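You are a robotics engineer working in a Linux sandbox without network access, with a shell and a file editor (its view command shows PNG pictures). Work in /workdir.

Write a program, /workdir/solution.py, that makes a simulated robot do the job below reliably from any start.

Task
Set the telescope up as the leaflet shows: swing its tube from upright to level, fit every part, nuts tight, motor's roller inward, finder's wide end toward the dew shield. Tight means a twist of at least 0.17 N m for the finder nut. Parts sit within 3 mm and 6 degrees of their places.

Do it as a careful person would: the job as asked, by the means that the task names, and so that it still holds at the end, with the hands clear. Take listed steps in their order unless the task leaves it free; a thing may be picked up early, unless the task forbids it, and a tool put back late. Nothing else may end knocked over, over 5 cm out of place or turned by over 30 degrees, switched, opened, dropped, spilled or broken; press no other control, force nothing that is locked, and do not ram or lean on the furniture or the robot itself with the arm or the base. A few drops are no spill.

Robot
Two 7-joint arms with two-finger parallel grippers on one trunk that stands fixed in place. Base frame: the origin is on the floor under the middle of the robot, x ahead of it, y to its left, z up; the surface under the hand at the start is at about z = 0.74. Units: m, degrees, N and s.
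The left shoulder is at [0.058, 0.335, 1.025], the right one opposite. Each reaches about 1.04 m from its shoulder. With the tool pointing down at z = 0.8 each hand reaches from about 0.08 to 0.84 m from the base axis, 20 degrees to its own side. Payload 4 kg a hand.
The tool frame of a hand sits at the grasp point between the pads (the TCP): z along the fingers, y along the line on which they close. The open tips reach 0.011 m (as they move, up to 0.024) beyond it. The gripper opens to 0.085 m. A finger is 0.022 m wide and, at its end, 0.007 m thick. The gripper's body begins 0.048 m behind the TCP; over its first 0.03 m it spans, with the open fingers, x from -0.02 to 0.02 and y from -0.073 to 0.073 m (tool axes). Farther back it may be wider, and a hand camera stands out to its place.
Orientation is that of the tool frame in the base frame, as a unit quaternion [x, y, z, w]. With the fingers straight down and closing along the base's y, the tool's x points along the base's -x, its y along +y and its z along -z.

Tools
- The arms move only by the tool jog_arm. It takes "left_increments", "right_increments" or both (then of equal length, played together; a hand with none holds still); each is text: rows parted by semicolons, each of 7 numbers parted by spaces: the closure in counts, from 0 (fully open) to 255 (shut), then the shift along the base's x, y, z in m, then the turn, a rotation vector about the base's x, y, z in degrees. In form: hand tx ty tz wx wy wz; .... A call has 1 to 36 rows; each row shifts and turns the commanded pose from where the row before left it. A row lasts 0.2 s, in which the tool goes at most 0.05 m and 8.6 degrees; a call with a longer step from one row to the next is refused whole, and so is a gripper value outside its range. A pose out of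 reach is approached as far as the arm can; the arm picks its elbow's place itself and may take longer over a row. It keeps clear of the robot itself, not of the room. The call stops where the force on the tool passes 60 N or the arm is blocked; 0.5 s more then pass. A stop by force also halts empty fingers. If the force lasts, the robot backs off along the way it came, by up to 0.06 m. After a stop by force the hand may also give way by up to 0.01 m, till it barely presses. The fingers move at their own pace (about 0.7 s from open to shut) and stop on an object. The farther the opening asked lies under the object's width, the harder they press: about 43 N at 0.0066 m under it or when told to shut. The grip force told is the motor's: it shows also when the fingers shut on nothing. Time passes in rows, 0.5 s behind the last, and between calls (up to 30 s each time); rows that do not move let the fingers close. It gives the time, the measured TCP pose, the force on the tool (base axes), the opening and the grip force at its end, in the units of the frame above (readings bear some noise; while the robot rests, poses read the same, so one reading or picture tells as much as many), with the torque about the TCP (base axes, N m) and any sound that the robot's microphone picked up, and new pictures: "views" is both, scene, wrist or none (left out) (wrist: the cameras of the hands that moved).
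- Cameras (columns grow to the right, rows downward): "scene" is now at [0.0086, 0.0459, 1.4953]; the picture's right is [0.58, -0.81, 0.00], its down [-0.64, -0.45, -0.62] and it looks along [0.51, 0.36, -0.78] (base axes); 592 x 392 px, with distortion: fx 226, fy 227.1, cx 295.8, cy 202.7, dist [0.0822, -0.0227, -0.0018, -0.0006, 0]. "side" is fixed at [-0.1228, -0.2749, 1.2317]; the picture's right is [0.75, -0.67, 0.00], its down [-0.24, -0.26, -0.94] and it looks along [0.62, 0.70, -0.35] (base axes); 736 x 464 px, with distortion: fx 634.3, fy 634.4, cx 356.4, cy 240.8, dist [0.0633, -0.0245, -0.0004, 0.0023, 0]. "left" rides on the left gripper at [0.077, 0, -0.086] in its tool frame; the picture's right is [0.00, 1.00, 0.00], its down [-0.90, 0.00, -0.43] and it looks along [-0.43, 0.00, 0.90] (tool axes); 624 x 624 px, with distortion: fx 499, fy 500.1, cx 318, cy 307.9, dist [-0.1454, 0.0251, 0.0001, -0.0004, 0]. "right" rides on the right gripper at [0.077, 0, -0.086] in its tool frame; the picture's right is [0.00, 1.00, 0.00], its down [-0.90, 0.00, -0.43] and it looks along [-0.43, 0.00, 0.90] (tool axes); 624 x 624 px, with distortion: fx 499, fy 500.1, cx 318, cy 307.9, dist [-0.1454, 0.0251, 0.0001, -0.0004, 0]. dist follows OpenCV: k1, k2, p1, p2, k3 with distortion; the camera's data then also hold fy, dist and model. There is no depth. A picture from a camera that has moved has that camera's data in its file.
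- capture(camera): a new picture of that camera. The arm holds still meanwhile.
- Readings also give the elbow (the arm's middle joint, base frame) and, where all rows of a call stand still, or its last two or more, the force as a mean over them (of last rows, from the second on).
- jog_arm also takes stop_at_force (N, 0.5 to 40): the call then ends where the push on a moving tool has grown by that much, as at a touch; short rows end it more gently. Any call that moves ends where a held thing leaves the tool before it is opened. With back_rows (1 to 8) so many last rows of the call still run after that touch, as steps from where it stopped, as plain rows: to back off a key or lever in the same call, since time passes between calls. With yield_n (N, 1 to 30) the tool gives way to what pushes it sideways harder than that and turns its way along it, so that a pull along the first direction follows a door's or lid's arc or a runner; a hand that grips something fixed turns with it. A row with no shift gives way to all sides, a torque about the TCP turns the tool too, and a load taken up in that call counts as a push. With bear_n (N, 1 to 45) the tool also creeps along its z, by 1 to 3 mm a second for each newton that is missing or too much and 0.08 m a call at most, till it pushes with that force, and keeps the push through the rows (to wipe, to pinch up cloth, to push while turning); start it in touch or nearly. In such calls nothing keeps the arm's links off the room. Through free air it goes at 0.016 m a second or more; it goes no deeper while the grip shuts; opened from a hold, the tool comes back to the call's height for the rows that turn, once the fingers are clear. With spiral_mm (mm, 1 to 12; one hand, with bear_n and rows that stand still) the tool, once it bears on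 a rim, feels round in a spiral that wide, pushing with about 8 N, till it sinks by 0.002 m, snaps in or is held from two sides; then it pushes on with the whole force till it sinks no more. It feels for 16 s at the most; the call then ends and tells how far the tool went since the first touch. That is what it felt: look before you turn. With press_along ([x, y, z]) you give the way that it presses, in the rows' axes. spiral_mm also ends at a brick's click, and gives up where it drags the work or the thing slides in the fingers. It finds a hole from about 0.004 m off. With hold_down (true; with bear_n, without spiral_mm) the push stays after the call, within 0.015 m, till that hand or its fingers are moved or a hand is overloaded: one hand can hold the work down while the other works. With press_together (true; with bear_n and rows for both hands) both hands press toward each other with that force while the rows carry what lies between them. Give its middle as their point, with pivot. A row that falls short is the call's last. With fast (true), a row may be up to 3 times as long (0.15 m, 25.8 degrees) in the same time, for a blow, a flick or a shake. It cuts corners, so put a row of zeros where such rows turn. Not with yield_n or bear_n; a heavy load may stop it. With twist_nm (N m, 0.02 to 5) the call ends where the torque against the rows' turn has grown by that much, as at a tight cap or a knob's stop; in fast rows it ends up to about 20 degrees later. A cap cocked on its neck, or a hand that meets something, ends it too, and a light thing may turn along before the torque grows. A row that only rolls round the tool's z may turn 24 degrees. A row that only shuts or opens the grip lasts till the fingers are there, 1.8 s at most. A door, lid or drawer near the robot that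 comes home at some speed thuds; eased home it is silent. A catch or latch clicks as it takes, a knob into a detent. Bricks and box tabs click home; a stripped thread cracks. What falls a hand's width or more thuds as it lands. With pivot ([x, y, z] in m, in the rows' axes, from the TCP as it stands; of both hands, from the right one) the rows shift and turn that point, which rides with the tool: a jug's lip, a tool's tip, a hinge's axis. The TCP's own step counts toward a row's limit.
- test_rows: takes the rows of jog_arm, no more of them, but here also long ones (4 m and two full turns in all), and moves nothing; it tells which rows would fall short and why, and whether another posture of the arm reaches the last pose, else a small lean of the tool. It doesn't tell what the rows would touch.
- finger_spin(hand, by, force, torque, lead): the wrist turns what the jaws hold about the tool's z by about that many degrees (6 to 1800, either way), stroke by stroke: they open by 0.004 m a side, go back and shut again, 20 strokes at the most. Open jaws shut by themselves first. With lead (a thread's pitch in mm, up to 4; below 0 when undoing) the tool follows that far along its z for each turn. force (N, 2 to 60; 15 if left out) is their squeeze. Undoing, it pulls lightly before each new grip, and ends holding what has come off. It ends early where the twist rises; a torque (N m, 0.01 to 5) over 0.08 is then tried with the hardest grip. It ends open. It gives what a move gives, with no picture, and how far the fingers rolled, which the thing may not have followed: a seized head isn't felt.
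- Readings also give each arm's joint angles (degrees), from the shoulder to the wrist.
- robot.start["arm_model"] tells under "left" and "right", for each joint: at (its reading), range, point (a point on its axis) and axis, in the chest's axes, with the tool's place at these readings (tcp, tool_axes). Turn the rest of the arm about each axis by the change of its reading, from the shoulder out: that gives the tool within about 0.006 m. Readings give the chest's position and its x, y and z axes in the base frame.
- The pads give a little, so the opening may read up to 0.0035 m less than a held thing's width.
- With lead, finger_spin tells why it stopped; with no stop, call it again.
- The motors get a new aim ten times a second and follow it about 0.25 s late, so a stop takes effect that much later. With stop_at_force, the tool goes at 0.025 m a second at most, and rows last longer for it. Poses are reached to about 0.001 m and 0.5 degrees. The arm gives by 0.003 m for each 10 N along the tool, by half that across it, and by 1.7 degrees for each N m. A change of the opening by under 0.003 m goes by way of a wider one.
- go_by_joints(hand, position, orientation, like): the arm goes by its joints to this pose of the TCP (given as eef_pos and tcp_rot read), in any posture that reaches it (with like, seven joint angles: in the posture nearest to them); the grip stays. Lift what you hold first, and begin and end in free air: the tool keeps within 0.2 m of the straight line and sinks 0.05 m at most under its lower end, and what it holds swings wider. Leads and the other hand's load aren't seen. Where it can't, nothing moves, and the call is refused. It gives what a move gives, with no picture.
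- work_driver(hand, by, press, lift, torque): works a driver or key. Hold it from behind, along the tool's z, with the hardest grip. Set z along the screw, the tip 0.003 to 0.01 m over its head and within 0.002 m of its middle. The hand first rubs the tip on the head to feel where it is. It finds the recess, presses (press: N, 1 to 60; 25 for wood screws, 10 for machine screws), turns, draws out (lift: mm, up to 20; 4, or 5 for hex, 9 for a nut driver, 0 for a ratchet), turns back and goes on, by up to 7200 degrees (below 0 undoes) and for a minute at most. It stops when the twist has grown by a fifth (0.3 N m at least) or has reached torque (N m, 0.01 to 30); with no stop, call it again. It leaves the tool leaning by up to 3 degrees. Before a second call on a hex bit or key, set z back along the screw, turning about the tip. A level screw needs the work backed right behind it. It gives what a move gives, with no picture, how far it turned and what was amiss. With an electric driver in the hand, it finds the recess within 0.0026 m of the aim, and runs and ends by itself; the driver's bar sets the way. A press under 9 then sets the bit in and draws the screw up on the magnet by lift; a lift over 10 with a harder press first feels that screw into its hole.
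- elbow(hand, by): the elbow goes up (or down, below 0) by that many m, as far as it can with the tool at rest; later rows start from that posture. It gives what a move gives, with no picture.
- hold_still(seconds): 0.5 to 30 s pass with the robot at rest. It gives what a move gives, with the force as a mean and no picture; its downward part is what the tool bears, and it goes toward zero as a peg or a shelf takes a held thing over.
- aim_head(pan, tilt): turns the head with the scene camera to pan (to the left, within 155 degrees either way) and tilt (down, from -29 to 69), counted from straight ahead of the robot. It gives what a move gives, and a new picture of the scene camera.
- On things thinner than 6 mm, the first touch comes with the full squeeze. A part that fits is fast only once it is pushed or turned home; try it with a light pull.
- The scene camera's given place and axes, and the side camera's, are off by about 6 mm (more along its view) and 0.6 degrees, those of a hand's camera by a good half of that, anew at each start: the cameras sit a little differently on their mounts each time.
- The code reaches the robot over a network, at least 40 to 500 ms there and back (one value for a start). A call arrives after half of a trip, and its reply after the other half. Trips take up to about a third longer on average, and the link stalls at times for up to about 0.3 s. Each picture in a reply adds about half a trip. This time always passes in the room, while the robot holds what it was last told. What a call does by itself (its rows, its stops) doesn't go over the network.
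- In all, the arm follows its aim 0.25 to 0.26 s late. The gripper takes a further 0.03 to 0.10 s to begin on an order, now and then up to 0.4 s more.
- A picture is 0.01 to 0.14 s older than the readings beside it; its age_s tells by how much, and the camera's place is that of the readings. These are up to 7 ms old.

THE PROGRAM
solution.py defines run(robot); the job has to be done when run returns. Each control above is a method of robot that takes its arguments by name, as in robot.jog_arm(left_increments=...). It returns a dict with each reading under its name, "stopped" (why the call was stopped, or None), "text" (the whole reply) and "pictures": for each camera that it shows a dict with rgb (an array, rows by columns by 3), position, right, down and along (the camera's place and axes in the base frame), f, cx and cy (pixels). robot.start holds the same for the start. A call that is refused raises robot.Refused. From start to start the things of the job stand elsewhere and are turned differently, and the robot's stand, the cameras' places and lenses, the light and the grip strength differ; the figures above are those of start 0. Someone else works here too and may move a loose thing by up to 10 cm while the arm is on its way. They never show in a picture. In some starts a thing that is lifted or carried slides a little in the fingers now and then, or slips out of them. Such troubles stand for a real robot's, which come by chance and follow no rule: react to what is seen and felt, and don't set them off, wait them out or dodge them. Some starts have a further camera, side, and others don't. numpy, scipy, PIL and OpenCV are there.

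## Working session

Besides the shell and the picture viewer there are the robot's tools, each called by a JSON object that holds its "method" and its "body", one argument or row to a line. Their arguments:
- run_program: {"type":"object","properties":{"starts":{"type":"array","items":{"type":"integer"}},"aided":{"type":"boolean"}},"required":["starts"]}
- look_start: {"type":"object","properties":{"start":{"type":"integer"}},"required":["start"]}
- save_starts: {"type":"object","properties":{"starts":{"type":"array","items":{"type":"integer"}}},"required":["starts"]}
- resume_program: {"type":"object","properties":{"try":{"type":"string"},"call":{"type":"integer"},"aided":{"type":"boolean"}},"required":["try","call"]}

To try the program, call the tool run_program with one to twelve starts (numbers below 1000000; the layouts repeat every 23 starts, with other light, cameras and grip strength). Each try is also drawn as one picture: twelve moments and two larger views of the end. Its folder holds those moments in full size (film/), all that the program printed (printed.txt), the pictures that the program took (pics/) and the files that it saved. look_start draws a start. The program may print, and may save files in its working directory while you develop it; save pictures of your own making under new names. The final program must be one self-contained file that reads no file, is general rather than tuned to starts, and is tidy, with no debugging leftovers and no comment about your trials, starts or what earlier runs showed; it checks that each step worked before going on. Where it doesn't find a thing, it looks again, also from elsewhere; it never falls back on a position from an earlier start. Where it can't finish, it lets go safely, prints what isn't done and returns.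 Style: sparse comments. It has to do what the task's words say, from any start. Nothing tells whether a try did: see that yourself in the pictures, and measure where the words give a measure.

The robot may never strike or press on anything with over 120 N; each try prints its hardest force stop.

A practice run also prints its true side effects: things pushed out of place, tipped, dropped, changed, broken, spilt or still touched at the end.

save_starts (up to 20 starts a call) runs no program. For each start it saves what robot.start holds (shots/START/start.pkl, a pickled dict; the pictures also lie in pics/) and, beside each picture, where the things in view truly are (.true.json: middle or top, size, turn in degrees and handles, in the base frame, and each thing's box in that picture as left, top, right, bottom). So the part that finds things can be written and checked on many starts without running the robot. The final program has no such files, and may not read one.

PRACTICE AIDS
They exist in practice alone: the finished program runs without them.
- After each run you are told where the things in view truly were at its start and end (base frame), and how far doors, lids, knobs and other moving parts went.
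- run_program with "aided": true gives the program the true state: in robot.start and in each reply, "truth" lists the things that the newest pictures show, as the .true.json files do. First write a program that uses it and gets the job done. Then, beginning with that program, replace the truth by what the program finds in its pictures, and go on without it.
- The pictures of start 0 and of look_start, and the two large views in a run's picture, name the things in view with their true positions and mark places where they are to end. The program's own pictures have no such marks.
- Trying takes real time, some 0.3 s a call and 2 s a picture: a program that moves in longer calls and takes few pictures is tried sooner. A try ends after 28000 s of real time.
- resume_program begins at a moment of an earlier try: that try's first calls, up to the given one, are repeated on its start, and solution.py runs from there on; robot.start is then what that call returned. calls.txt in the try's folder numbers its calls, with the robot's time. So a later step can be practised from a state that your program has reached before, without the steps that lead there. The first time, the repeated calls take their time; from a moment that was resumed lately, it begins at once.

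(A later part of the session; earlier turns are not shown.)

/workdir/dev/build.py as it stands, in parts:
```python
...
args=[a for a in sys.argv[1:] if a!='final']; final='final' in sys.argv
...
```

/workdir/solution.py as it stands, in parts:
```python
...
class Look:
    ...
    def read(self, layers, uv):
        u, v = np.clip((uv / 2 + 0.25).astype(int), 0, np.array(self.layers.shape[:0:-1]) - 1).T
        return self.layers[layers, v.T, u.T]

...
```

```bash
cd /workdir; ls; ls src dev; wc -l src/*.py; cat dev/build.py
```

```text
dev
pics
runs
shots
solution.py
src
start0
dev:
base0.py
build.py
bundle.pkl
bundle.py
bundle2.pkl
cal.pkl
calib.py
ed.py
fake.py
feat.py
fit2.py
fit3.py
fit_parts.py
fit_stand.py
found_0.pkl
found_1.pkl
found_11.pkl
found_14.pkl
found_15.pkl
found_17.pkl
found_18.pkl
found_19.pkl
found_22.pkl
found_3.pkl
found_6.pkl
found_7.pkl
found_8.pkl
found_9.pkl
gmm.py
label.py
lay.py
lg.sh
lib.py
log.py
meas.py
mont.py
pix.pkl
res.py
run_aid.py
run_survey.py
run_x.py
slips.py
stand.pkl
stand2.pkl
t_big.py
t_drop.py
t_find.py
t_maps.py
t_plan.py
t_seat.py
t_ways.py
tab.py

src:
a_geom.py
b_model.py
c_view.py
e_arm.py
f_scene.py
g_plan.py
h_find.py
i_big.py
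k_robot.py
m_ways.py
n_seek.py
p_hands.py
r_job.py
   246 src/a_geom.py
   112 src/b_model.py
   159 src/c_view.py
   180 src/e_arm.py
   176 src/f_scene.py
   120 src/g_plan.py
   211 src/h_find.py
    44 src/i_big.py
    90 src/k_robot.py
   192 src/m_ways.py
   157 src/n_seek.py
   193 src/p_hands.py
   196 src/r_job.py
  2076 total
import sys,glob
args=[a for a in sys.argv[1:] if a!='final']; final='final' in sys.argv
files=sorted(glob.glob('/workdir/src/[a-y]_*.py'))
src=''.join(open(f).read() for f in files)
LOG=open('/workdir/dev/log.py').read()
open('/workdir/dev/lib.py','w').write("import os; os.environ['OMP_NUM_THREADS']=os.environ['OPENBLAS_NUM_THREADS']='1'\n"+src+LOG)
if final: src=''.join(l for l in src.splitlines(True) if '#DEV' not in l)
else: src+=LOG
open('/workdir/solution.py','w').write(src+''.join('\n\n'+open(f).read() for f in args))
```

```bash
cd /workdir; python3 dev/build.py final; python3 -m py_compile solution.py && echo ok; wc solution.py; grep -n 'log(\|dump(\|JOB\|CLOCK\|DEV\|truth\|open(' solution.py
cat > /tmp/unused.py <<'E'
import ast,collections
src=open('/workdir/solution.py').read()
t=ast.parse(src)
loads=collections.Counter(); attrs=collections.Counter()
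for n in ast.walk(t):
    if isinstance(n,ast.Name) and isinstance(n.ctx,ast.Load): loads[n.id]+=1
    if isinstance(n,ast.Attribute) and isinstance(n.ctx,ast.Load): attrs[n.attr]+=1
for n in t.body:
    if isinstance(n,(ast.FunctionDef,ast.ClassDef)) and not loads[n.name]: print('unused top',n.name)
    if isinstance(n,ast.Assign):
        for x in ast.walk(n):
            if isinstance(x,ast.Name) and isinstance(x.ctx,ast.Store) and not loads[x.id]: print('unused const',x.id)
    if isinstance(n,(ast.Import,ast.ImportFrom)):
        for a in n.names:
            if not loads[(a.asname or a.name).split('.')[0]]: print('unused import',a.name)
    if isinstance(n,ast.ClassDef):
        for m in n.body:
            if isinstance(m,ast.FunctionDef) and not m.name.startswith('__') and not attrs[m.name]: print('unused method',n.name,m.name)
for n in ast.walk(t):
    if isinstance(n,ast.Attribute) and isinstance(n.ctx,ast.Store) and not attrs[n.attr]: print('attr stored only',n.attr,n.lineno)
for f in ast.walk(t):
    if isinstance(f,ast.FunctionDef):
        l={x.id for x in ast.walk(f) if isinstance(x,ast.Name) and isinstance(x.ctx,ast.Load)}
        for x in ast.walk(f):
            if isinstance(x,ast.Name) and isinstance(x.ctx,ast.Store) and x.id not in l and x.id!='_': print('local unused',f.name,x.id,x.lineno)
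        for a in f.args.args+f.args.kwonlyargs:
            if a.arg not in l and a.arg!='self': print('arg unused',f.name,a.arg)
import builtins
defined=set(dir(builtins))
for n in ast.walk(t):
    if isinstance(n,ast.Name) and isinstance(n.ctx,ast.Store): defined.add(n.id)
    if isinstance(n,(ast.FunctionDef,ast.ClassDef)): defined.add(n.name)
    if isinstance(n,ast.arg): defined.add(n.arg)
    if isinstance(n,ast.ExceptHandler) and n.name: defined.add(n.name)
    if isinstance(n,(ast.Import,ast.ImportFrom)):
        for a in n.names: defined.add((a.asname or a.name).split('.')[0])
print('undefined',[k for k in loads if k not in defined])
print('longest',max(len(l) for l in src.splitlines()))
E
python3 /tmp/unused.py
```

```text
ok
  2045  13007 103705 solution.py
1020:    q = np.log((rgb / np.median(view.mount.woods, 0) + 0.08) / 1.08).transpose(2, 0, 1)
1050:        self.layers = np.concatenate([np.clip(np.log((like + 0.1) / (known + 1)) / 2.5, -1, 1),
unused method Arm force
unused top run
arg unused edges eye
undefined []
longest 155
```

```bash
cd /workdir; cat src/p_hands.py src/r_job.py
```

```text
# ---------------------------------------------------------------- taking and putting

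SHUT = 255


class Held:
    def __init__(self, part, pose, width, grip=None):
        self.part, self.pose, self.width, self.grip, self.tries = part, pose, width, grip, 0


class Handler(Seeker):
    def go_before(self, way):
        """Goes with empty fingers to where the way begins."""
        if way.opening < self.arm.width:
            self.arm.set_grip(closure(way.opening))
        self.travel(way.before, way.joints)
        if self.arm.grip != closure(way.opening):
            self.arm.set_grip(closure(way.opening))

    def fetch(self, part):
        """Picks the part up with a grip that can seat it, or else with one that can lay it down handier."""
        onwards = onward_ways(self.kinematics, self.scene, part)
        choose = functools.partial(best_grip, self.kinematics, self.scene, part, part.pose, onwards)
        best = choose() or choose(-0.5 * MM)
        if best is None:
            part.lost = True
            raise Trouble(f'there is no way to grip the {part.name}')
        grip, way = best
        log('take', part.name, 'grip', grip.cost, 'way', way.cost, 'lean', lean_of(way.pose), 'q', np.degrees(way.joints))  #DEV
        in_part = inv(part.pose) @ way.pose
        self.go_before(way)
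        self.close_in(part, in_part)
        self.grasp(part, grip, way.after[:3, 3] - way.pose[:3, 3])

    def close_in(self, part, in_part):
        """Brings the open fingers round the part."""
        planned = part.pose
        part.lost = not self.confirm(part)
        if part.lost or not part.same_pose(planned, part.pose, 6 * MM, 12):
            raise Trouble(f'the {part.name} lies elsewhere now')
        planned, T = part.pose, part.pose @ in_part
        self.move([backed(T, BACK)])
        touched = self.feel([T], stop_at_force=5)
        if touched and np.linalg.norm(self.arm.tool[:3, 3] - T[:3, 3]) < 2.5 * MM:
            touched, T = None, self.arm.tool
        if touched or not self.confirm(part) or not part.same_pose(planned, part.pose, 5 * MM, 12):
            log('  not at the part', touched)  #DEV
            part.failed.append(T)
            part.lost = True
            self.move([backed(self.arm.aim, BACK)], pace=0.02)
            raise Trouble(f'the fingers did not get round the {part.name}')
        sideways = ((part.pose @ in_part)[:3, 3] - T[:3, 3]) * [1, 1, 0]
        if np.linalg.norm(sideways) > 0.7 * MM:
            self.feel([moved(T, sideways)], stop_at_force=5)

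    def grasp(self, part, grip, lift):
        arm, scene, width = self.arm, self.scene, grip.width
        T, part.handled = arm.aim, True
        arm.set_grip(SHUT)
        log('  shut', arm.width * 1000, 'of', width * 1000, 'force', arm.force, 'gf', arm.reading['left_gripper_force'])  #DEV
        if -5 * MM < arm.width - width < 3 * MM:
            self.held = Held(part, inv(T) @ part.pose, arm.width, grip)
            in_seat = part.same_pose(part.pose, scene.seat(part), part.entry + 8 * MM, 20)
            away = -scene.way_in(part) if in_seat else Z
            if not self.feel([moved(arm.aim, (FIRST_LIFT + in_seat * (part.entry + 4 * MM)) * away)], stop_at_force=12):
                self.move([moved(arm.aim, lift - FIRST_LIFT * Z)], pace=0.02)
                return self.study_hold(arm.view())
        part.failed.append(T)
        part.lost = True
        self.let_go(width + 0.016)
        raise Trouble(f'the {part.name} could not be lifted')

    def let_go(self, opening):
        if self.held:
            self.held.part.pose, self.held = self.arm.tool @ self.held.pose, None
        self.arm.set_grip(closure(opening))
        T = backed(self.arm.aim, BACK)
        self.move([backed(self.arm.aim, 0.03)], stop_at_force=8)
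        self.move([T], pace=0.03)

    def study_hold(self, view):
        """Finds from the picture how the part sits in the fingers, where it may have slid."""
        held, tool = self.held, view.tool
        shape, looks = held.part.shape, self.scene.looks([view], held.part)

        def seen(dx, dz, pitch, play):
            T = tool @ shift(dx, 0, dz) @ frame(turn(Y, pitch)) @ held.pose
            spread = [play * MM, 0.6 * MM, play * MM, 0.02, 0.04 * play, 0.02]
            return Sighting(looks, shape, refined([view], shape, T, spread, (12, 8, 5, 3, 2, 1.5), looks[0].things, tool[:3, :3]), 2)

        still = seen(0, 0, 0, 0.7)
        slid = max((seen(*start, 4) for start in ((0, 0, 0), (0, 7, 0), (0, -7, 0), (7, 0, 0), (-7, 0, 0), (0, 4, 16), (0, 4, -16))),
                   key=lambda s: s.score)
        found = slid if slid.score > still.score + 0.1 else still
        log('  hold', mmdeg(difference(inv(tool) @ found.pose, held.pose)), 'still', still.paint, still.edges, 'slid', slid.paint, slid.edges, 'SLID' * (found is slid))  #DEV
        held.pose = inv(tool) @ found.pose

    def bring(self, way):
        """Carries the held part to where the way begins and looks at it; False if it has slid too far for this way."""
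        planned = self.held.pose
        self.travel(way.before, way.joints)
        view = self.arm.view()
        self.study_hold(view)
        return close(planned, self.held.pose, 3 * MM, 4) and view

    def set_down(self):
        """Lays the held part on a free spot, upright if the grip allows."""
        part = self.held.part
        for _ in range(4):
            way = way_to_set_down(self.kinematics, self.scene, part, self.held.pose, self.held.width + MM)
            if way is None:
                break
            goal = way.pose @ self.held.pose
            log('set down', part.name, goal[:3, 3] * 1000, angle_between(goal[:3, 2], Z), 'lean', lean_of(way.pose)); dump(f'S{self.arm.reading["time_s"]:.0f}')  #DEV
            if self.bring(way):
                T = goal @ inv(self.held.pose)
                self.move([moved(T, 0.015 * Z)], pace=0.02)
                self.feel([moved(T, -6 * MM * Z)], pace=0.003, stop_at_force=3.5)
                self.let_go(way.opening)
                part.lost = not self.confirm(part)
                return
        raise Trouble(f'there is no place to set the {part.name} down')

    def steer(self, T):
        """Takes out what the tool falls short of T, as far as small steps do."""
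        for _ in range(2):
            error = T[:3, 3] - self.arm.tool[:3, 3]
            log('  steer', error * 1000, level=2)  #DEV
            if np.linalg.norm(error) < 0.7 * MM:
                break
            self.feel([moved(self.arm.aim, 0.7 * error)], stop_at_force=5)

    def put_in(self):
        """Seats the held part and lets go of it; False if that does not work with this grip."""
        part, scene, stand_checked, pushes = self.held.part, self.scene, False, 0
        for _ in range(7):
            way = way_to_seat(self.kinematics, scene, part, self.held.pose, self.held.width + MM, -MM)
            if way is None or pushes == 3:
                break
            own = inv(scene.seat(part)) @ way.pose @ self.held.pose
            before = lambda gap: moved(scene.seat(part) @ own @ inv(self.held.pose), -scene.way_in(part) * gap)
            view = self.bring(way)
            if not view:
                continue
            if not self.study_stand([view]) and not stand_checked:
                self.check_stand()
                stand_checked = True
                continue
            self.move([before(part.entry + 0.012)], pace=0.02)
            views = [view, self.arm.view()]
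            self.study_hold(views[1])
            self.study_stand(views)
            self.feel([before(part.entry + 0.003)], stop_at_force=5)
            self.steer(before(part.entry + 0.003))
            pushes += 1
            if self.push_in(lambda: before(part.rise), pushes):
                self.let_go(way.opening)
                return True
            self.feel([moved(self.arm.aim, -scene.way_in(part) * (part.entry + 0.02))], stop_at_force=12)
        return False

    def push_in(self, goal, round_number):
        """Pushes the held part home, feeling round for the opening where it catches; whether it got there."""
        arm, part = self.arm, self.held.part
        inward, start = self.scene.way_in(part), arm.aim
        lacking = lambda: (goal()[:3, 3] - arm.tool[:3, 3]) @ inward

        def push(force):
            self.feel([moved(arm.aim, inward * (lacking() + 6 * MM))], pace=0.003, stop_at_force=force)
            log('  push', force, 'lacking', lacking() * 1000, 'force', arm.force, 'off', mmdeg(difference(arm.tool, goal())))  #DEV
            return lacking() < 2.3 * MM

        # More than about 5 N on its rear end swings the tube back.
        gentle = part.on_tube and part.seat[1, 3] > 0.1
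        if push(3.5) or push(4.5 if gentle else 7):
            return True
        self.study_hold(arm.view())
        if lacking() < 2.3 * MM:
            return True
        if not gentle:
            arm.call('jog_arm', left_increments=';'.join([f'{SHUT} 0 0 0 0 0 0'] * 4), bear_n=6, spiral_mm=1.5 + 1.5 * round_number,
                     press_along=inward.tolist())
            log('  spiral: lacking', lacking() * 1000, 'force', arm.force, said(arm)[60:])  #DEV
            self.check_load()
            return push(4.5)
        for T in turns_about(inward, 3 + 3 * round_number):
            self.feel([moved(arm.aim, -inward * (part.entry + 3 * MM - lacking())), moved(start, T[:3, :3] @ X * 1.3 * MM * round_number)],
                      stop_at_force=8)
            if push(4.5):
                return True
        return False


# ---------------------------------------------------------------- the job

LEVEL = 89
SNUG, TIGHT, AMPLY_TIGHT = 0.11, 0.17, 0.25
INSPECTION = [((20, -70, 150), 0.33, (-0.7, -0.5, 1)), ((20, 70, 150), 0.33, (-0.7, 0.5, 1))]


def insist(step, tries, complaint):
    """Repeats the step until it reports that it worked."""
    for _ in range(tries):
        try:
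            if step():
                return
        except Lost:
            raise
        except Trouble as trouble:
            log('TROUBLE', trouble); dump(f'T{JOB[0].arm.reading["time_s"]:.0f}')  #DEV
            print(f'Trying again: {trouble}.')
    raise Trouble(complaint)


class Job(Handler):
    def swing_tube(self):
        """Swings the tube to level; whether pictures show it so."""
        try:
            self.turn_tube() if self.scene.swing < 75 else self.press_tube()
        finally:
            self.check_stand()
        return self.scene.swing > LEVEL

    def turn_tube(self):
        scene, arm = self.scene, self.arm
        way = way_to_swing(self.kinematics, scene)
        if way is None:
            raise Trouble('the tube is out of reach')
        in_tube = inv(scene.tube) @ way.pose
        log('swing', way.cost, in_tube[:3, 2], in_tube[:3, 1])  #DEV
        self.go_before(way)
        if not self.study_stand([arm.view()]):
            self.check_stand()
            self.go_before(way_to_swing(self.kinematics, scene) or way)
        self.move([backed(scene.tube @ in_tube, 0.06)])
        self.move([scene.tube @ in_tube], stop_at_force=6)
        arm.set_grip(SHUT)
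        log('  shut', arm.width * 1000, arm.force)  #DEV
        for swing in [*np.arange(scene.swing + 10, 84, 10), 88, 93] if abs(arm.width - CELL_WIDTH) < 5 * MM else ():
            stopped = arm.follow([tube_pose(scene.stand, (swing + scene.swing) / 2) @ in_tube, tube_pose(scene.stand, swing) @ in_tube],
                                 rest=2, stop_at_force=12)
            turned = (inv(scene.stand) @ arm.tool @ inv(in_tube))[:3, 1]
            scene.move_stand(scene.stand, min(90, 90 + np.degrees(np.arctan2(turned[2], turned[1]))))
            if stopped:
                break
        self.let_go(way.opening)

    def press_tube(self):
        """Presses the tube's front end down to its stop."""
        way = way_to_press(self.kinematics, self.scene)
        if way is None:
            raise Trouble('the tube is out of reach')
        log('press', self.scene.swing)  #DEV
        self.go_before(way)
        self.feel([way.pose], pace=0.004, stop_at_force=10)
        self.scene.move_stand(self.scene.stand, 90)
        self.move([way.before], pace=0.02)

    def fit_part(self, part):
        """Brings the part toward its seat from wherever it is; whether pictures show it there."""
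        scene = self.scene
        try:
            if not self.held:
                if part.lost or part.pose is None:
                    self.seek(part)
                    if part.same_pose(part.pose, scene.seat(part), 5 * MM, 12) and self.is_seated(part, part.rise):
                        return True
                self.fetch(part)
            self.held.tries += 1
            if self.held.tries > 2 or not self.put_in():
                self.held.grip.cost += 0.7
                self.set_down()
                return False
        except Dropped:
            if np.linalg.norm(self.arm.tool[:3, 3] - scene.seat(part)[:3, 3]) > 0.13:
                raise
        return self.is_seated(part, part.rise)

    def tighten(self, nut):
        """Runs the nut down its stud and nips it up; whether it holds the twist and pictures show it down."""
        arm, scene = self.arm, self.scene
        way = way_to_spin(self.kinematics, scene, nut)
        if way is None:
            raise Trouble('a finder nut is out of reach')
        self.go_before(way)
        T = backed(way.pose, (scene.seat(nut)[:3, 3] - nut.pose[:3, 3]) @ scene.way_in(nut))
        self.feel([T], stop_at_force=5)
        self.steer(T)
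        if nut.spun:
            arm.call('finger_spin', hand='left', by=-400, lead=-PITCH, force=40)
        rolled, twist, nut.spun = 0, 0, True
        while twist < SNUG and rolled < 3600:
            stopped = arm.call('finger_spin', hand='left', by=1800, lead=PITCH, force=25, torque=SNUG)
            rolled += max(100, float(arm.reading.get('fingers rolled', 0)))
            log('  spin', mmdeg(difference(arm.tool, way.pose))[:3], said(arm))  #DEV
            if stopped or rolled > 2400:
                twist = self.nip_up(way)
        self.let_go(way.opening)
        return self.is_seated(nut, 0, 1.6 * MM) and twist > TIGHT

    def nip_up(self, way):
        """Turns the nut in small steps, over and over if the fingers slip on it; returns the most twist that it held."""
        arm, start, most = self.arm, self.arm.tool, 0
        roll = np.degrees(arm.joints[6])
        middle = frame(align(start[:3, 2], way.pose[:3, 2]) @ start[:3, :3] @ turn(Z, np.clip(roll, -100, 100) - roll),
                       backed(way.pose, -2 * MM)[:3, 3])
        stroke = [middle @ frame(turn(Z, degrees)) for degrees in np.linspace(-30, 30, 25)]
        for _ in range(16):
            self.feel(stroke[:1], stop_at_force=6)
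            arm.set_grip(SHUT)
            twists = [0]
            for T in stroke[1:]:
                if most < AMPLY_TIGHT:
                    self.move([T], rest=1)
                    twists.append(arm.twist)
                    most = max(most, np.mean(twists[-2:]))
            log('  nip', most, arm.width * 1000, arm.force, ' '.join(f'{100 * t:.0f}' for t in twists))  #DEV
            arm.set_grip(closure(way.opening - 4 * MM))
            if not SNUG < most < AMPLY_TIGHT:
                break
        self.feel([frame(arm.aim[:3, :3], start[:3, 3])], stop_at_force=6)
        return most

    def inspect(self):
        """Looks the telescope over; parts that are not in their seats are no longer taken as fitted."""
        scene, views = self.scene, self.look_round(INSPECTION + CLOSE_UPS)
        if not self.study_stand(views, 5):
            self.check_stand()
        upper = None
        for part in reversed(scene.parts):
            if part.shape is BRACKET or part.shape is BARLOW and upper.fitted:
                continue
            looks = nearest_looks(scene.looks(views, part), apply(part.pose, part.shape.points).max(0) * Z + part.middle * [1, 1, 0], 0.004)
            found = looks and Sighting(looks, part.shape, part.pose, 3)
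            log('inspect', part.name, len(looks), *((found.paint, found.edges) if found else ()))  #DEV
            part.fitted, upper = bool(found and found.plausible) or self.is_seated(part), part

    def assemble(self):
        scene = self.scene
        for _ in range(3):
            for part in scene.parts:
                if (part.on_tube or part.shape is MOTOR) and scene.swing < LEVEL:
                    insist(self.swing_tube, 5, 'the tube is not level')
                if not part.fitted:
                    insist(lambda: self.fit_part(part), 16, f'the {part.name} would not go into its place')
                    if part.shape is NUT:
                        insist(lambda: self.tighten(part), 4, 'a finder nut is not tight')
                    part.fitted = True
                    log(part.name, 'fitted', level=1)  #DEV
            self.inspect()
            if not self.undone():
                return

    def undone(self):
        return ['tube to level'] * int(self.scene.swing < LEVEL) + [part.name for part in self.scene.parts if not part.fitted]

    def empty_hand(self):
        try:
            self.set_down()
        except Trouble:
            if self.held:
                self.feel([moved(self.arm.aim, -0.4 * Z)], stop_at_force=4)
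                self.let_go(self.held.width + 0.010)

    def stand_clear(self):
        """Empties the hand and takes it away from the telescope."""
        try:
            if self.held:
                self.empty_hand()
            if self.scene.stand is not None:
                self.look_round([((-120, 0, 0), 0.58, (-0.3, 0, 1))])
        except Trouble as trouble:
            print(f'Could not move clear: {trouble}.')


def run(robot):
    job = Job(robot)
    CLOCK[0] = job.arm; JOB[0] = job  #DEV
    try:
        job.make_room()
        job.survey()
        job.assemble()
    except Exception as trouble:
        import traceback; log('STOPPED', traceback.format_exc(), level=0 if not isinstance(trouble, Trouble) else 1); dump('END')  #DEV
        print(f'Stopped: {trouble}.')
    job.stand_clear()
    print('Not done: ' + ', '.join(job.undone()) + '.' if job.undone() else 'The telescope is set up.')
```

```bash
cd /workdir; cat src/k_robot.py src/m_ways.py | grep -v '#DEV'
```

```text
# ---------------------------------------------------------------- moving and looking

class Mover:
    def __init__(self, robot):
        self.arm, self.scene = Arm(robot), Scene()
        self.kinematics = self.arm.kinematics
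        self.held = None

    def body(self, width=None):
        load = self.held and (self.held.part.shape, self.held.pose)
        return Body(self.kinematics, self.arm.width if width is None else width, load)

    def make_room(self):
        """Raises both hands and swings the right arm out of the way."""
        reading = self.arm.reading
        left, right = np.array(reading['left_eef_pos']), np.array(reading['right_eef_pos'])
        self.arm.call('jog_arm', **{f'{side}_increments': ';'.join([f'0 0 0 {max(0, 1.19 - p[2]) / 8:.5f} 0 0 0'] * 8)
                                    for side, p in (('left', left), ('right', right))})
        out = right - self.kinematics.shoulder * [1, -1, 1]
        step = (-25 - np.degrees(np.arctan2(out[1], out[0]))) / 20
        path = np.array([turn(Z, step * i) @ out for i in range(21)])
        rows = [f'0 {dx:.5f} {dy:.5f} 0 0 0 {step:.3f}' for dx, dy, _ in np.diff(path, axis=0)]
        if self.arm.call('jog_arm', right_increments=';'.join(rows)):
            raise Trouble('the right arm could not be moved aside')

    def path_to(self, q):
        clutter = [(CLUTTER, shift(550, 400, 1070) if self.scene.ground is None else self.scene.ground)]
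        obstacles = self.scene.obstacles(self.held and self.held.part)
        # A load is kept over the table.
        toll = lambda P: 10 * np.maximum(0, -0.15 - apply(inv(self.scene.ground), P)[:, 0]) if self.held else 0 * P[:, 0]
        paths = (route(self.body(), self.arm.joints, q, obstacles, clutter, toll, *effort)
                 for effort in ((0.028, 0), (0.022, 50), (0.012, 90)))
        return next(filter(None, paths), None)

    def travel(self, T, q, path=None):
        """Goes through free air to the pose T, in the posture q."""
        path = path or self.path_to(q)
        if path is None:
            raise Trouble('there is no free way')
        poses = self.kinematics.chain(np.array([posture for posture, _ in path]))[2]
        for (posture, straight), pose in zip(path, [*poses[:-1], T]):
            stopped = self.arm.follow([pose], pace=0.025) if straight else self.arm.swing_to(pose, posture)
            self.check_load()
            if stopped or not close(pose, self.arm.tool, 0.01, 3):
                raise Trouble(f'the arm did not get through: {stopped}')

    def check_load(self):
        if self.held and self.arm.width < self.held.width - 6 * MM:
            part, opening, self.held = self.held.part, self.held.width + 0.010, None
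            self.arm.set_grip(closure(opening))
            part.pose, part.lost = self.scene.laid(part.shape, np.eye(3), self.arm.tool[:3, 3]), True
            raise Dropped(f'the {part.name} slipped out of the fingers')

    def move(self, poses, **options):
        stopped = self.feel(poses, **options)
        if stopped:
            raise Trouble(f'the arm was stopped: {stopped}')

    def feel(self, poses, **options):
        """Like move, but returns why it was stopped."""
        stopped = self.arm.follow(poses, **options)
        self.check_load()
        return stopped

    def look_at(self, target, distance, toward=Z, without=None):
        """Takes a picture of the target from the best place within reach; None if there is none."""
        obstacles, blockers, body = self.scene.obstacles(self.held and self.held.part), self.scene.things(without), self.body(None if self.held else 0.085)
        places = sorted(viewpoints(self.arm.camera, self.kinematics.shoulder, target, distance, toward), key=lambda c: c[0])
        ranked = []
        for cost, T in places:
            if ranked and cost > min(c for c, _, _ in ranked) + 0.6:
                break
            eye = (T @ self.arm.camera)[:3, 3]
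            ray = unit(target - eye)[None]
            if any(shape.cast(pose, eye, ray)[0][0] < np.linalg.norm(target - eye) - 0.03 for shape, pose in blockers):
                continue
            for q in self.kinematics.postures(T)[:1]:
                if body.gap(T, obstacles, q) > 0.028:
                    ranked.append((cost + self.kinematics.strain(q) + 0.15 * np.abs(q - self.arm.joints).max(), T, q))
        for _, T, q in sorted(ranked, key=lambda c: c[0])[:4]:
            path = self.path_to(q)
            if path:
                self.travel(T, q, path)
                if not self.held and self.arm.grip:
                    self.arm.set_grip(0)
                return self.arm.view()
        return None


# ---------------------------------------------------------------- ways to take and to put a part

BACK, LIFT, FIRST_LIFT, HOVER = 0.085, 0.06, 0.008, 0.03
STEEPEST_TAKE, STEEPEST_PUT = 74, 64


class Way:
    """A way for the tool to a pose: from the pose `before`, which it reaches in the posture `joints`, and on to `after`."""

    def __init__(self, cost, pose, before, joints, opening, after=None):
        self.cost, self.pose, self.before, self.joints, self.opening, self.after = cost, pose, before, joints, opening, after


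def backed(T, distance):
    return moved(T, -distance * T[:3, 2])


def lean_of(T):
    return angle_between(T[:3, 2], -Z)


def cheapest(ways):
    return min(filter(None, ways), key=lambda way: way.cost, default=None)


def passage(kinematics, poses, obstacles, body):
    """(strain, first posture) of the easiest way to pass through the poses, or None."""
    for first in kinematics.postures(poses[0])[:3]:
        Q = [first]
        for T in poses[1:]:
            Q.append(kinematics.near(T, Q[-1]))
            if Q[-1] is None:
                break
        else:
            if all(body.link_gap(q, obstacles) > 0.02 for q in Q[::2]):
                return kinematics.strain(np.array(Q)).max(), first
    return None


def least_gap(stops, obstacles, needed):
    gap = 8 * MM
    for body, T in stops:
        gap = body.gap(T, obstacles, cap=gap)
        if gap < needed:
            break
    return gap


def way_to_take(kinematics, scene, part, pose, T, width, needed):
    """The way to the tool pose T with the fingers round the part at its pose, or None."""
    if lean_of(T) > STEEPEST_TAKE or abs(T[2, 1]) > 0.72:
        return None
    obstacles, shut = scene.obstacles(part), Body(kinematics, width)
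    for spare, cost in ((0.024, 0), (0.012, 0.5)):
        opening = min(width + spare, 0.085)
        body = Body(kinematics, opening)
        stops = [(shut, T), (body, T), (body, backed(T, 0.025)), (body, backed(T, 0.055)), (body, backed(T, BACK))]
        gap = least_gap(stops, obstacles, needed)
        if gap > needed and least_gap(stops[1:3], [(part.shape, pose)], 2 * MM) > 2 * MM:
            after = moved(T, LIFT * Z)
            if shut.gap(after, obstacles) < 5 * MM:
                after, cost = backed(moved(T, FIRST_LIFT * Z), BACK), cost + 1
                loaded = Body(kinematics, width, (part.shape, inv(T) @ pose))
                gap = min(gap, least_gap([(loaded, backed(after, -d)) for d in np.linspace(0, BACK, 5)], obstacles, needed))
            found = gap > needed and passage(kinematics, [backed(T, BACK), T, after], obstacles, body)
            cost += (lean_of(T) / 40) ** 2 + 2 * abs(T[2, 1]) + 1 - gap / (8 * MM)
            cost += 1.5 * sum(close(T, failed, 0.02, 25) for failed in part.failed)
            return Way(cost + found[0], T, backed(T, BACK), found[1], opening, after) if found else None
    return None


def way_to_put(kinematics, scene, part, goal, hold, width, way, entry, needed=1.5 * MM):
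    """The way to bring the part, held at `hold` in the tool, along `way` to the goal and to leave it; or None."""
    T = goal @ inv(hold)
    if lean_of(T) > STEEPEST_PUT:
        return None
    obstacles, before = scene.obstacles(part), moved(T, -way * (entry + HOVER))
    shut, body = Body(kinematics, width), Body(kinematics, width + 0.010)
    stops = [(shut, T), (body, T), (shut, moved(T, -way * entry)), (body, backed(T, 0.03)), (body, backed(T, BACK)),
             (Body(kinematics, width, (part.shape, hold)), before)]
    gap = least_gap(stops, obstacles, needed)
    found = gap > needed and passage(kinematics, [before, T, backed(T, BACK)], obstacles, body)
    return Way(found[0] + 1 - gap / (8 * MM), T, before, found[1], width + 0.010) if found else None


def way_to_seat(kinematics, scene, part, hold, width, needed=1.5 * MM):
    seat, way = scene.seat(part), scene.way_in(part)
    return cheapest(way_to_put(kinematics, scene, part, seat @ T, hold, width, way, part.entry, needed) for T in part.turns)


def free_spots(scene, part):
    """Level places on the board or the table with room round them: some near the part, then some in the open."""
    P = apply(scene.ground, level_grid((-170, 200), (-480, 480), 0)[::4, ::4].reshape(-1, 3))
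    P[:, 2] = scene.floor(P)
    room = np.full(len(P), 0.11 + part.shape.reach)
    for shape, T in scene.things(part) + [(CRADLES, scene.ground)]:
        room = np.minimum(room, cKDTree(apply(T, shape.points)[:, :2]).query(P[:, :2])[0])
    beside_tube = np.linalg.norm(np.maximum(0, np.abs(apply(inv(scene.tube), P)[:, :2]) - [0, 0.17]), axis=1)
    spots = []
    for near, count in ((part.middle, 3), (apply(scene.ground, np.array([-0.07, -0.31, 0])), 5)):
        for i in np.argsort(np.linalg.norm(P - near, axis=1) - 4 * room - 1.5 * np.minimum(beside_tube, 0.22)):
            if (len(spots) < count and room[i] > part.shape.reach + 0.025 and P[i, 2] < scene.ground[2, 3] + MM
                    and all(np.linalg.norm(P[i] - spot) > 0.07 for spot in spots)
                    and scene.slope_near(P[i], part.shape.reach + 0.012) is None):
                spots.append(P[i])
                yield P[i]


def ways_to_rest(kinematics, scene, part, hold, width, rest, needed=1.5 * MM):
    """The ways to set the held part down on free spots in this rest, the best first."""
    tool = lambda R: rest @ R @ hold[:3, :3].T
    own = max((T[:3, :3] for T in part.turns), key=lambda R: -tool(R)[2, 2] - abs(tool(R)[2, 1]))
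    # The part may have to be let go a little above the table, where the finger tips reach lower than it.
    lowest = lambda P: (P @ tool(own)[2]).min()
    drop = max(0, lowest(apply(hold, part.shape.points)) + 2.5 * MM - lowest(hand_shape(width + 0.010).points))
    for spot in free_spots(scene, part) if lean_of(tool(own)) < STEEPEST_PUT and drop < 9 * MM else ():
        goals = [moved(scene.laid(part.shape, T[:3, :3] @ rest @ own, spot), drop * Z) for T in turns_about(Z, 8)]
        ways = [way_to_put(kinematics, scene, part, goal, hold, width, -Z, 0, needed) for goal in goals]
        yield from sorted(filter(None, ways), key=lambda way: way.cost)


def onward_ways(kinematics, scene, part):
    """For the seat and then for each of the part's rests, a function from a grip to the way there."""
    to_seat = lambda grip: way_to_seat(kinematics, scene, part, inv(grip.pose), grip.width)
    to_rest = lambda rest, grip: next(ways_to_rest(kinematics, scene, part, inv(grip.pose), grip.width, rest), None)
    return [functools.lru_cache(None)(f) for f in [to_seat] + [functools.partial(to_rest, rest) for rest in part.rests]]


def best_grip(kinematics, scene, part, pose, onwards, needed=1.5 * MM):
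    """(grip, way to take the part at the pose) that costs least with the first of the onward ways that any grip allows."""
    take = functools.lru_cache(None)(lambda grip: cheapest(
        way_to_take(kinematics, scene, part, pose, pose @ T @ grip.pose, grip.width, needed) for T in part.turns))
    for onward in onwards:
        best, least = None, np.inf
        for grip in sorted(part.grips, key=lambda grip: grip.cost):
            if grip.cost + 0.25 < least and take(grip) and grip.cost + take(grip).cost < least and onward(grip):
                if grip.cost + take(grip).cost + onward(grip).cost < least:
                    best, least = (grip, take(grip)), grip.cost + take(grip).cost + onward(grip).cost
        if best:
            return best
    return None


def way_to_set_down(kinematics, scene, part, hold, width):
    """The way to set the held part down in its best rest, so that it can be taken on to a better one or to its seat."""
    onwards, first = onward_ways(kinematics, scene, part), None
    for rank, rest in enumerate(part.rests):
        for way in ways_to_rest(kinematics, scene, part, hold, width, rest, -MM):
            if best_grip(kinematics, scene, part, way.pose @ hold, onwards[:rank + 1]):
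                return way
            first = first or way
        if first:
            return first
    return way_to_put(kinematics, scene, part, part.pose, hold, width, -Z, 0, -MM)


def way_to_swing(kinematics, scene):
    """The way to grip the tube's front end from which the hand can follow it down to level."""
    width, ways = CELL_WIDTH, []
    obstacles = [thing for thing in scene.obstacles() if thing[0] is not TUBE]
    shut, body = Body(kinematics, width), Body(kinematics, width + 0.024)
    tubes = [tube_pose(scene.stand, swing) for swing in np.linspace(scene.swing, 90, 7)]
    for roll, pitch in itertools.product(range(0, 360, 15), (-75, -60, -45, -30, 30, 45, 60, 75)):
        across = turn(Y, roll) @ X
        grip = Grip((0, -142, 0), across, turn(across, pitch) @ Y, width / MM, 0).pose
        arc = [tube @ grip for tube in tubes]
        poses = [backed(arc[0], 0.06)] + arc + [backed(arc[-1], 0.06)]
        if max(map(lean_of, arc)) < 85 and body.gap(grip, [(TUBE, np.eye(4))]) > 3 * MM and shut.gap(grip, [(TUBE, np.eye(4))]) > -2 * MM:
            found = passage(kinematics, poses, obstacles, body)
            if found and least_gap([(body, T) for T in poses], obstacles, 7 * MM) > 7 * MM:
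                ways.append(Way(found[0] + (max(map(lean_of, arc)) / 60) ** 2, arc[0], poses[0], found[1], width + 0.024))
    return cheapest(ways)


def way_to_press(kinematics, scene):
    """The way for the shut fingers down through the top of the tube's front end to where it is when level."""
    body, obstacles, ways = Body(kinematics, 0), scene.obstacles(), []
    for T in turns_about(Z, 8):
        tips = T @ Grip((0, 0, 0), Y, -Z, 0, past=0).pose
        before, pose = scene.tube @ shift(0, -145, 50) @ tips, tube_pose(scene.stand, 90) @ shift(0, -145, 17) @ tips
        found = body.gap(before, obstacles) > 0.01 and passage(kinematics, [before, pose], obstacles, body)
        ways.append(found and Way(found[0], pose, before, found[1], 0))
    return cheapest(ways)


def way_to_spin(kinematics, scene, nut):
    """The way to hold the nut on its stud with the tool's z along the stud."""
    hold = inv(Grip((0, 0, 13), Y, -Z, 25).pose)
    return cheapest(way_to_put(kinematics, scene, nut, scene.seat(nut) @ T, hold, 25 * MM, scene.way_in(nut), nut.entry)
                    for T in turns_about(Z, 4))
```

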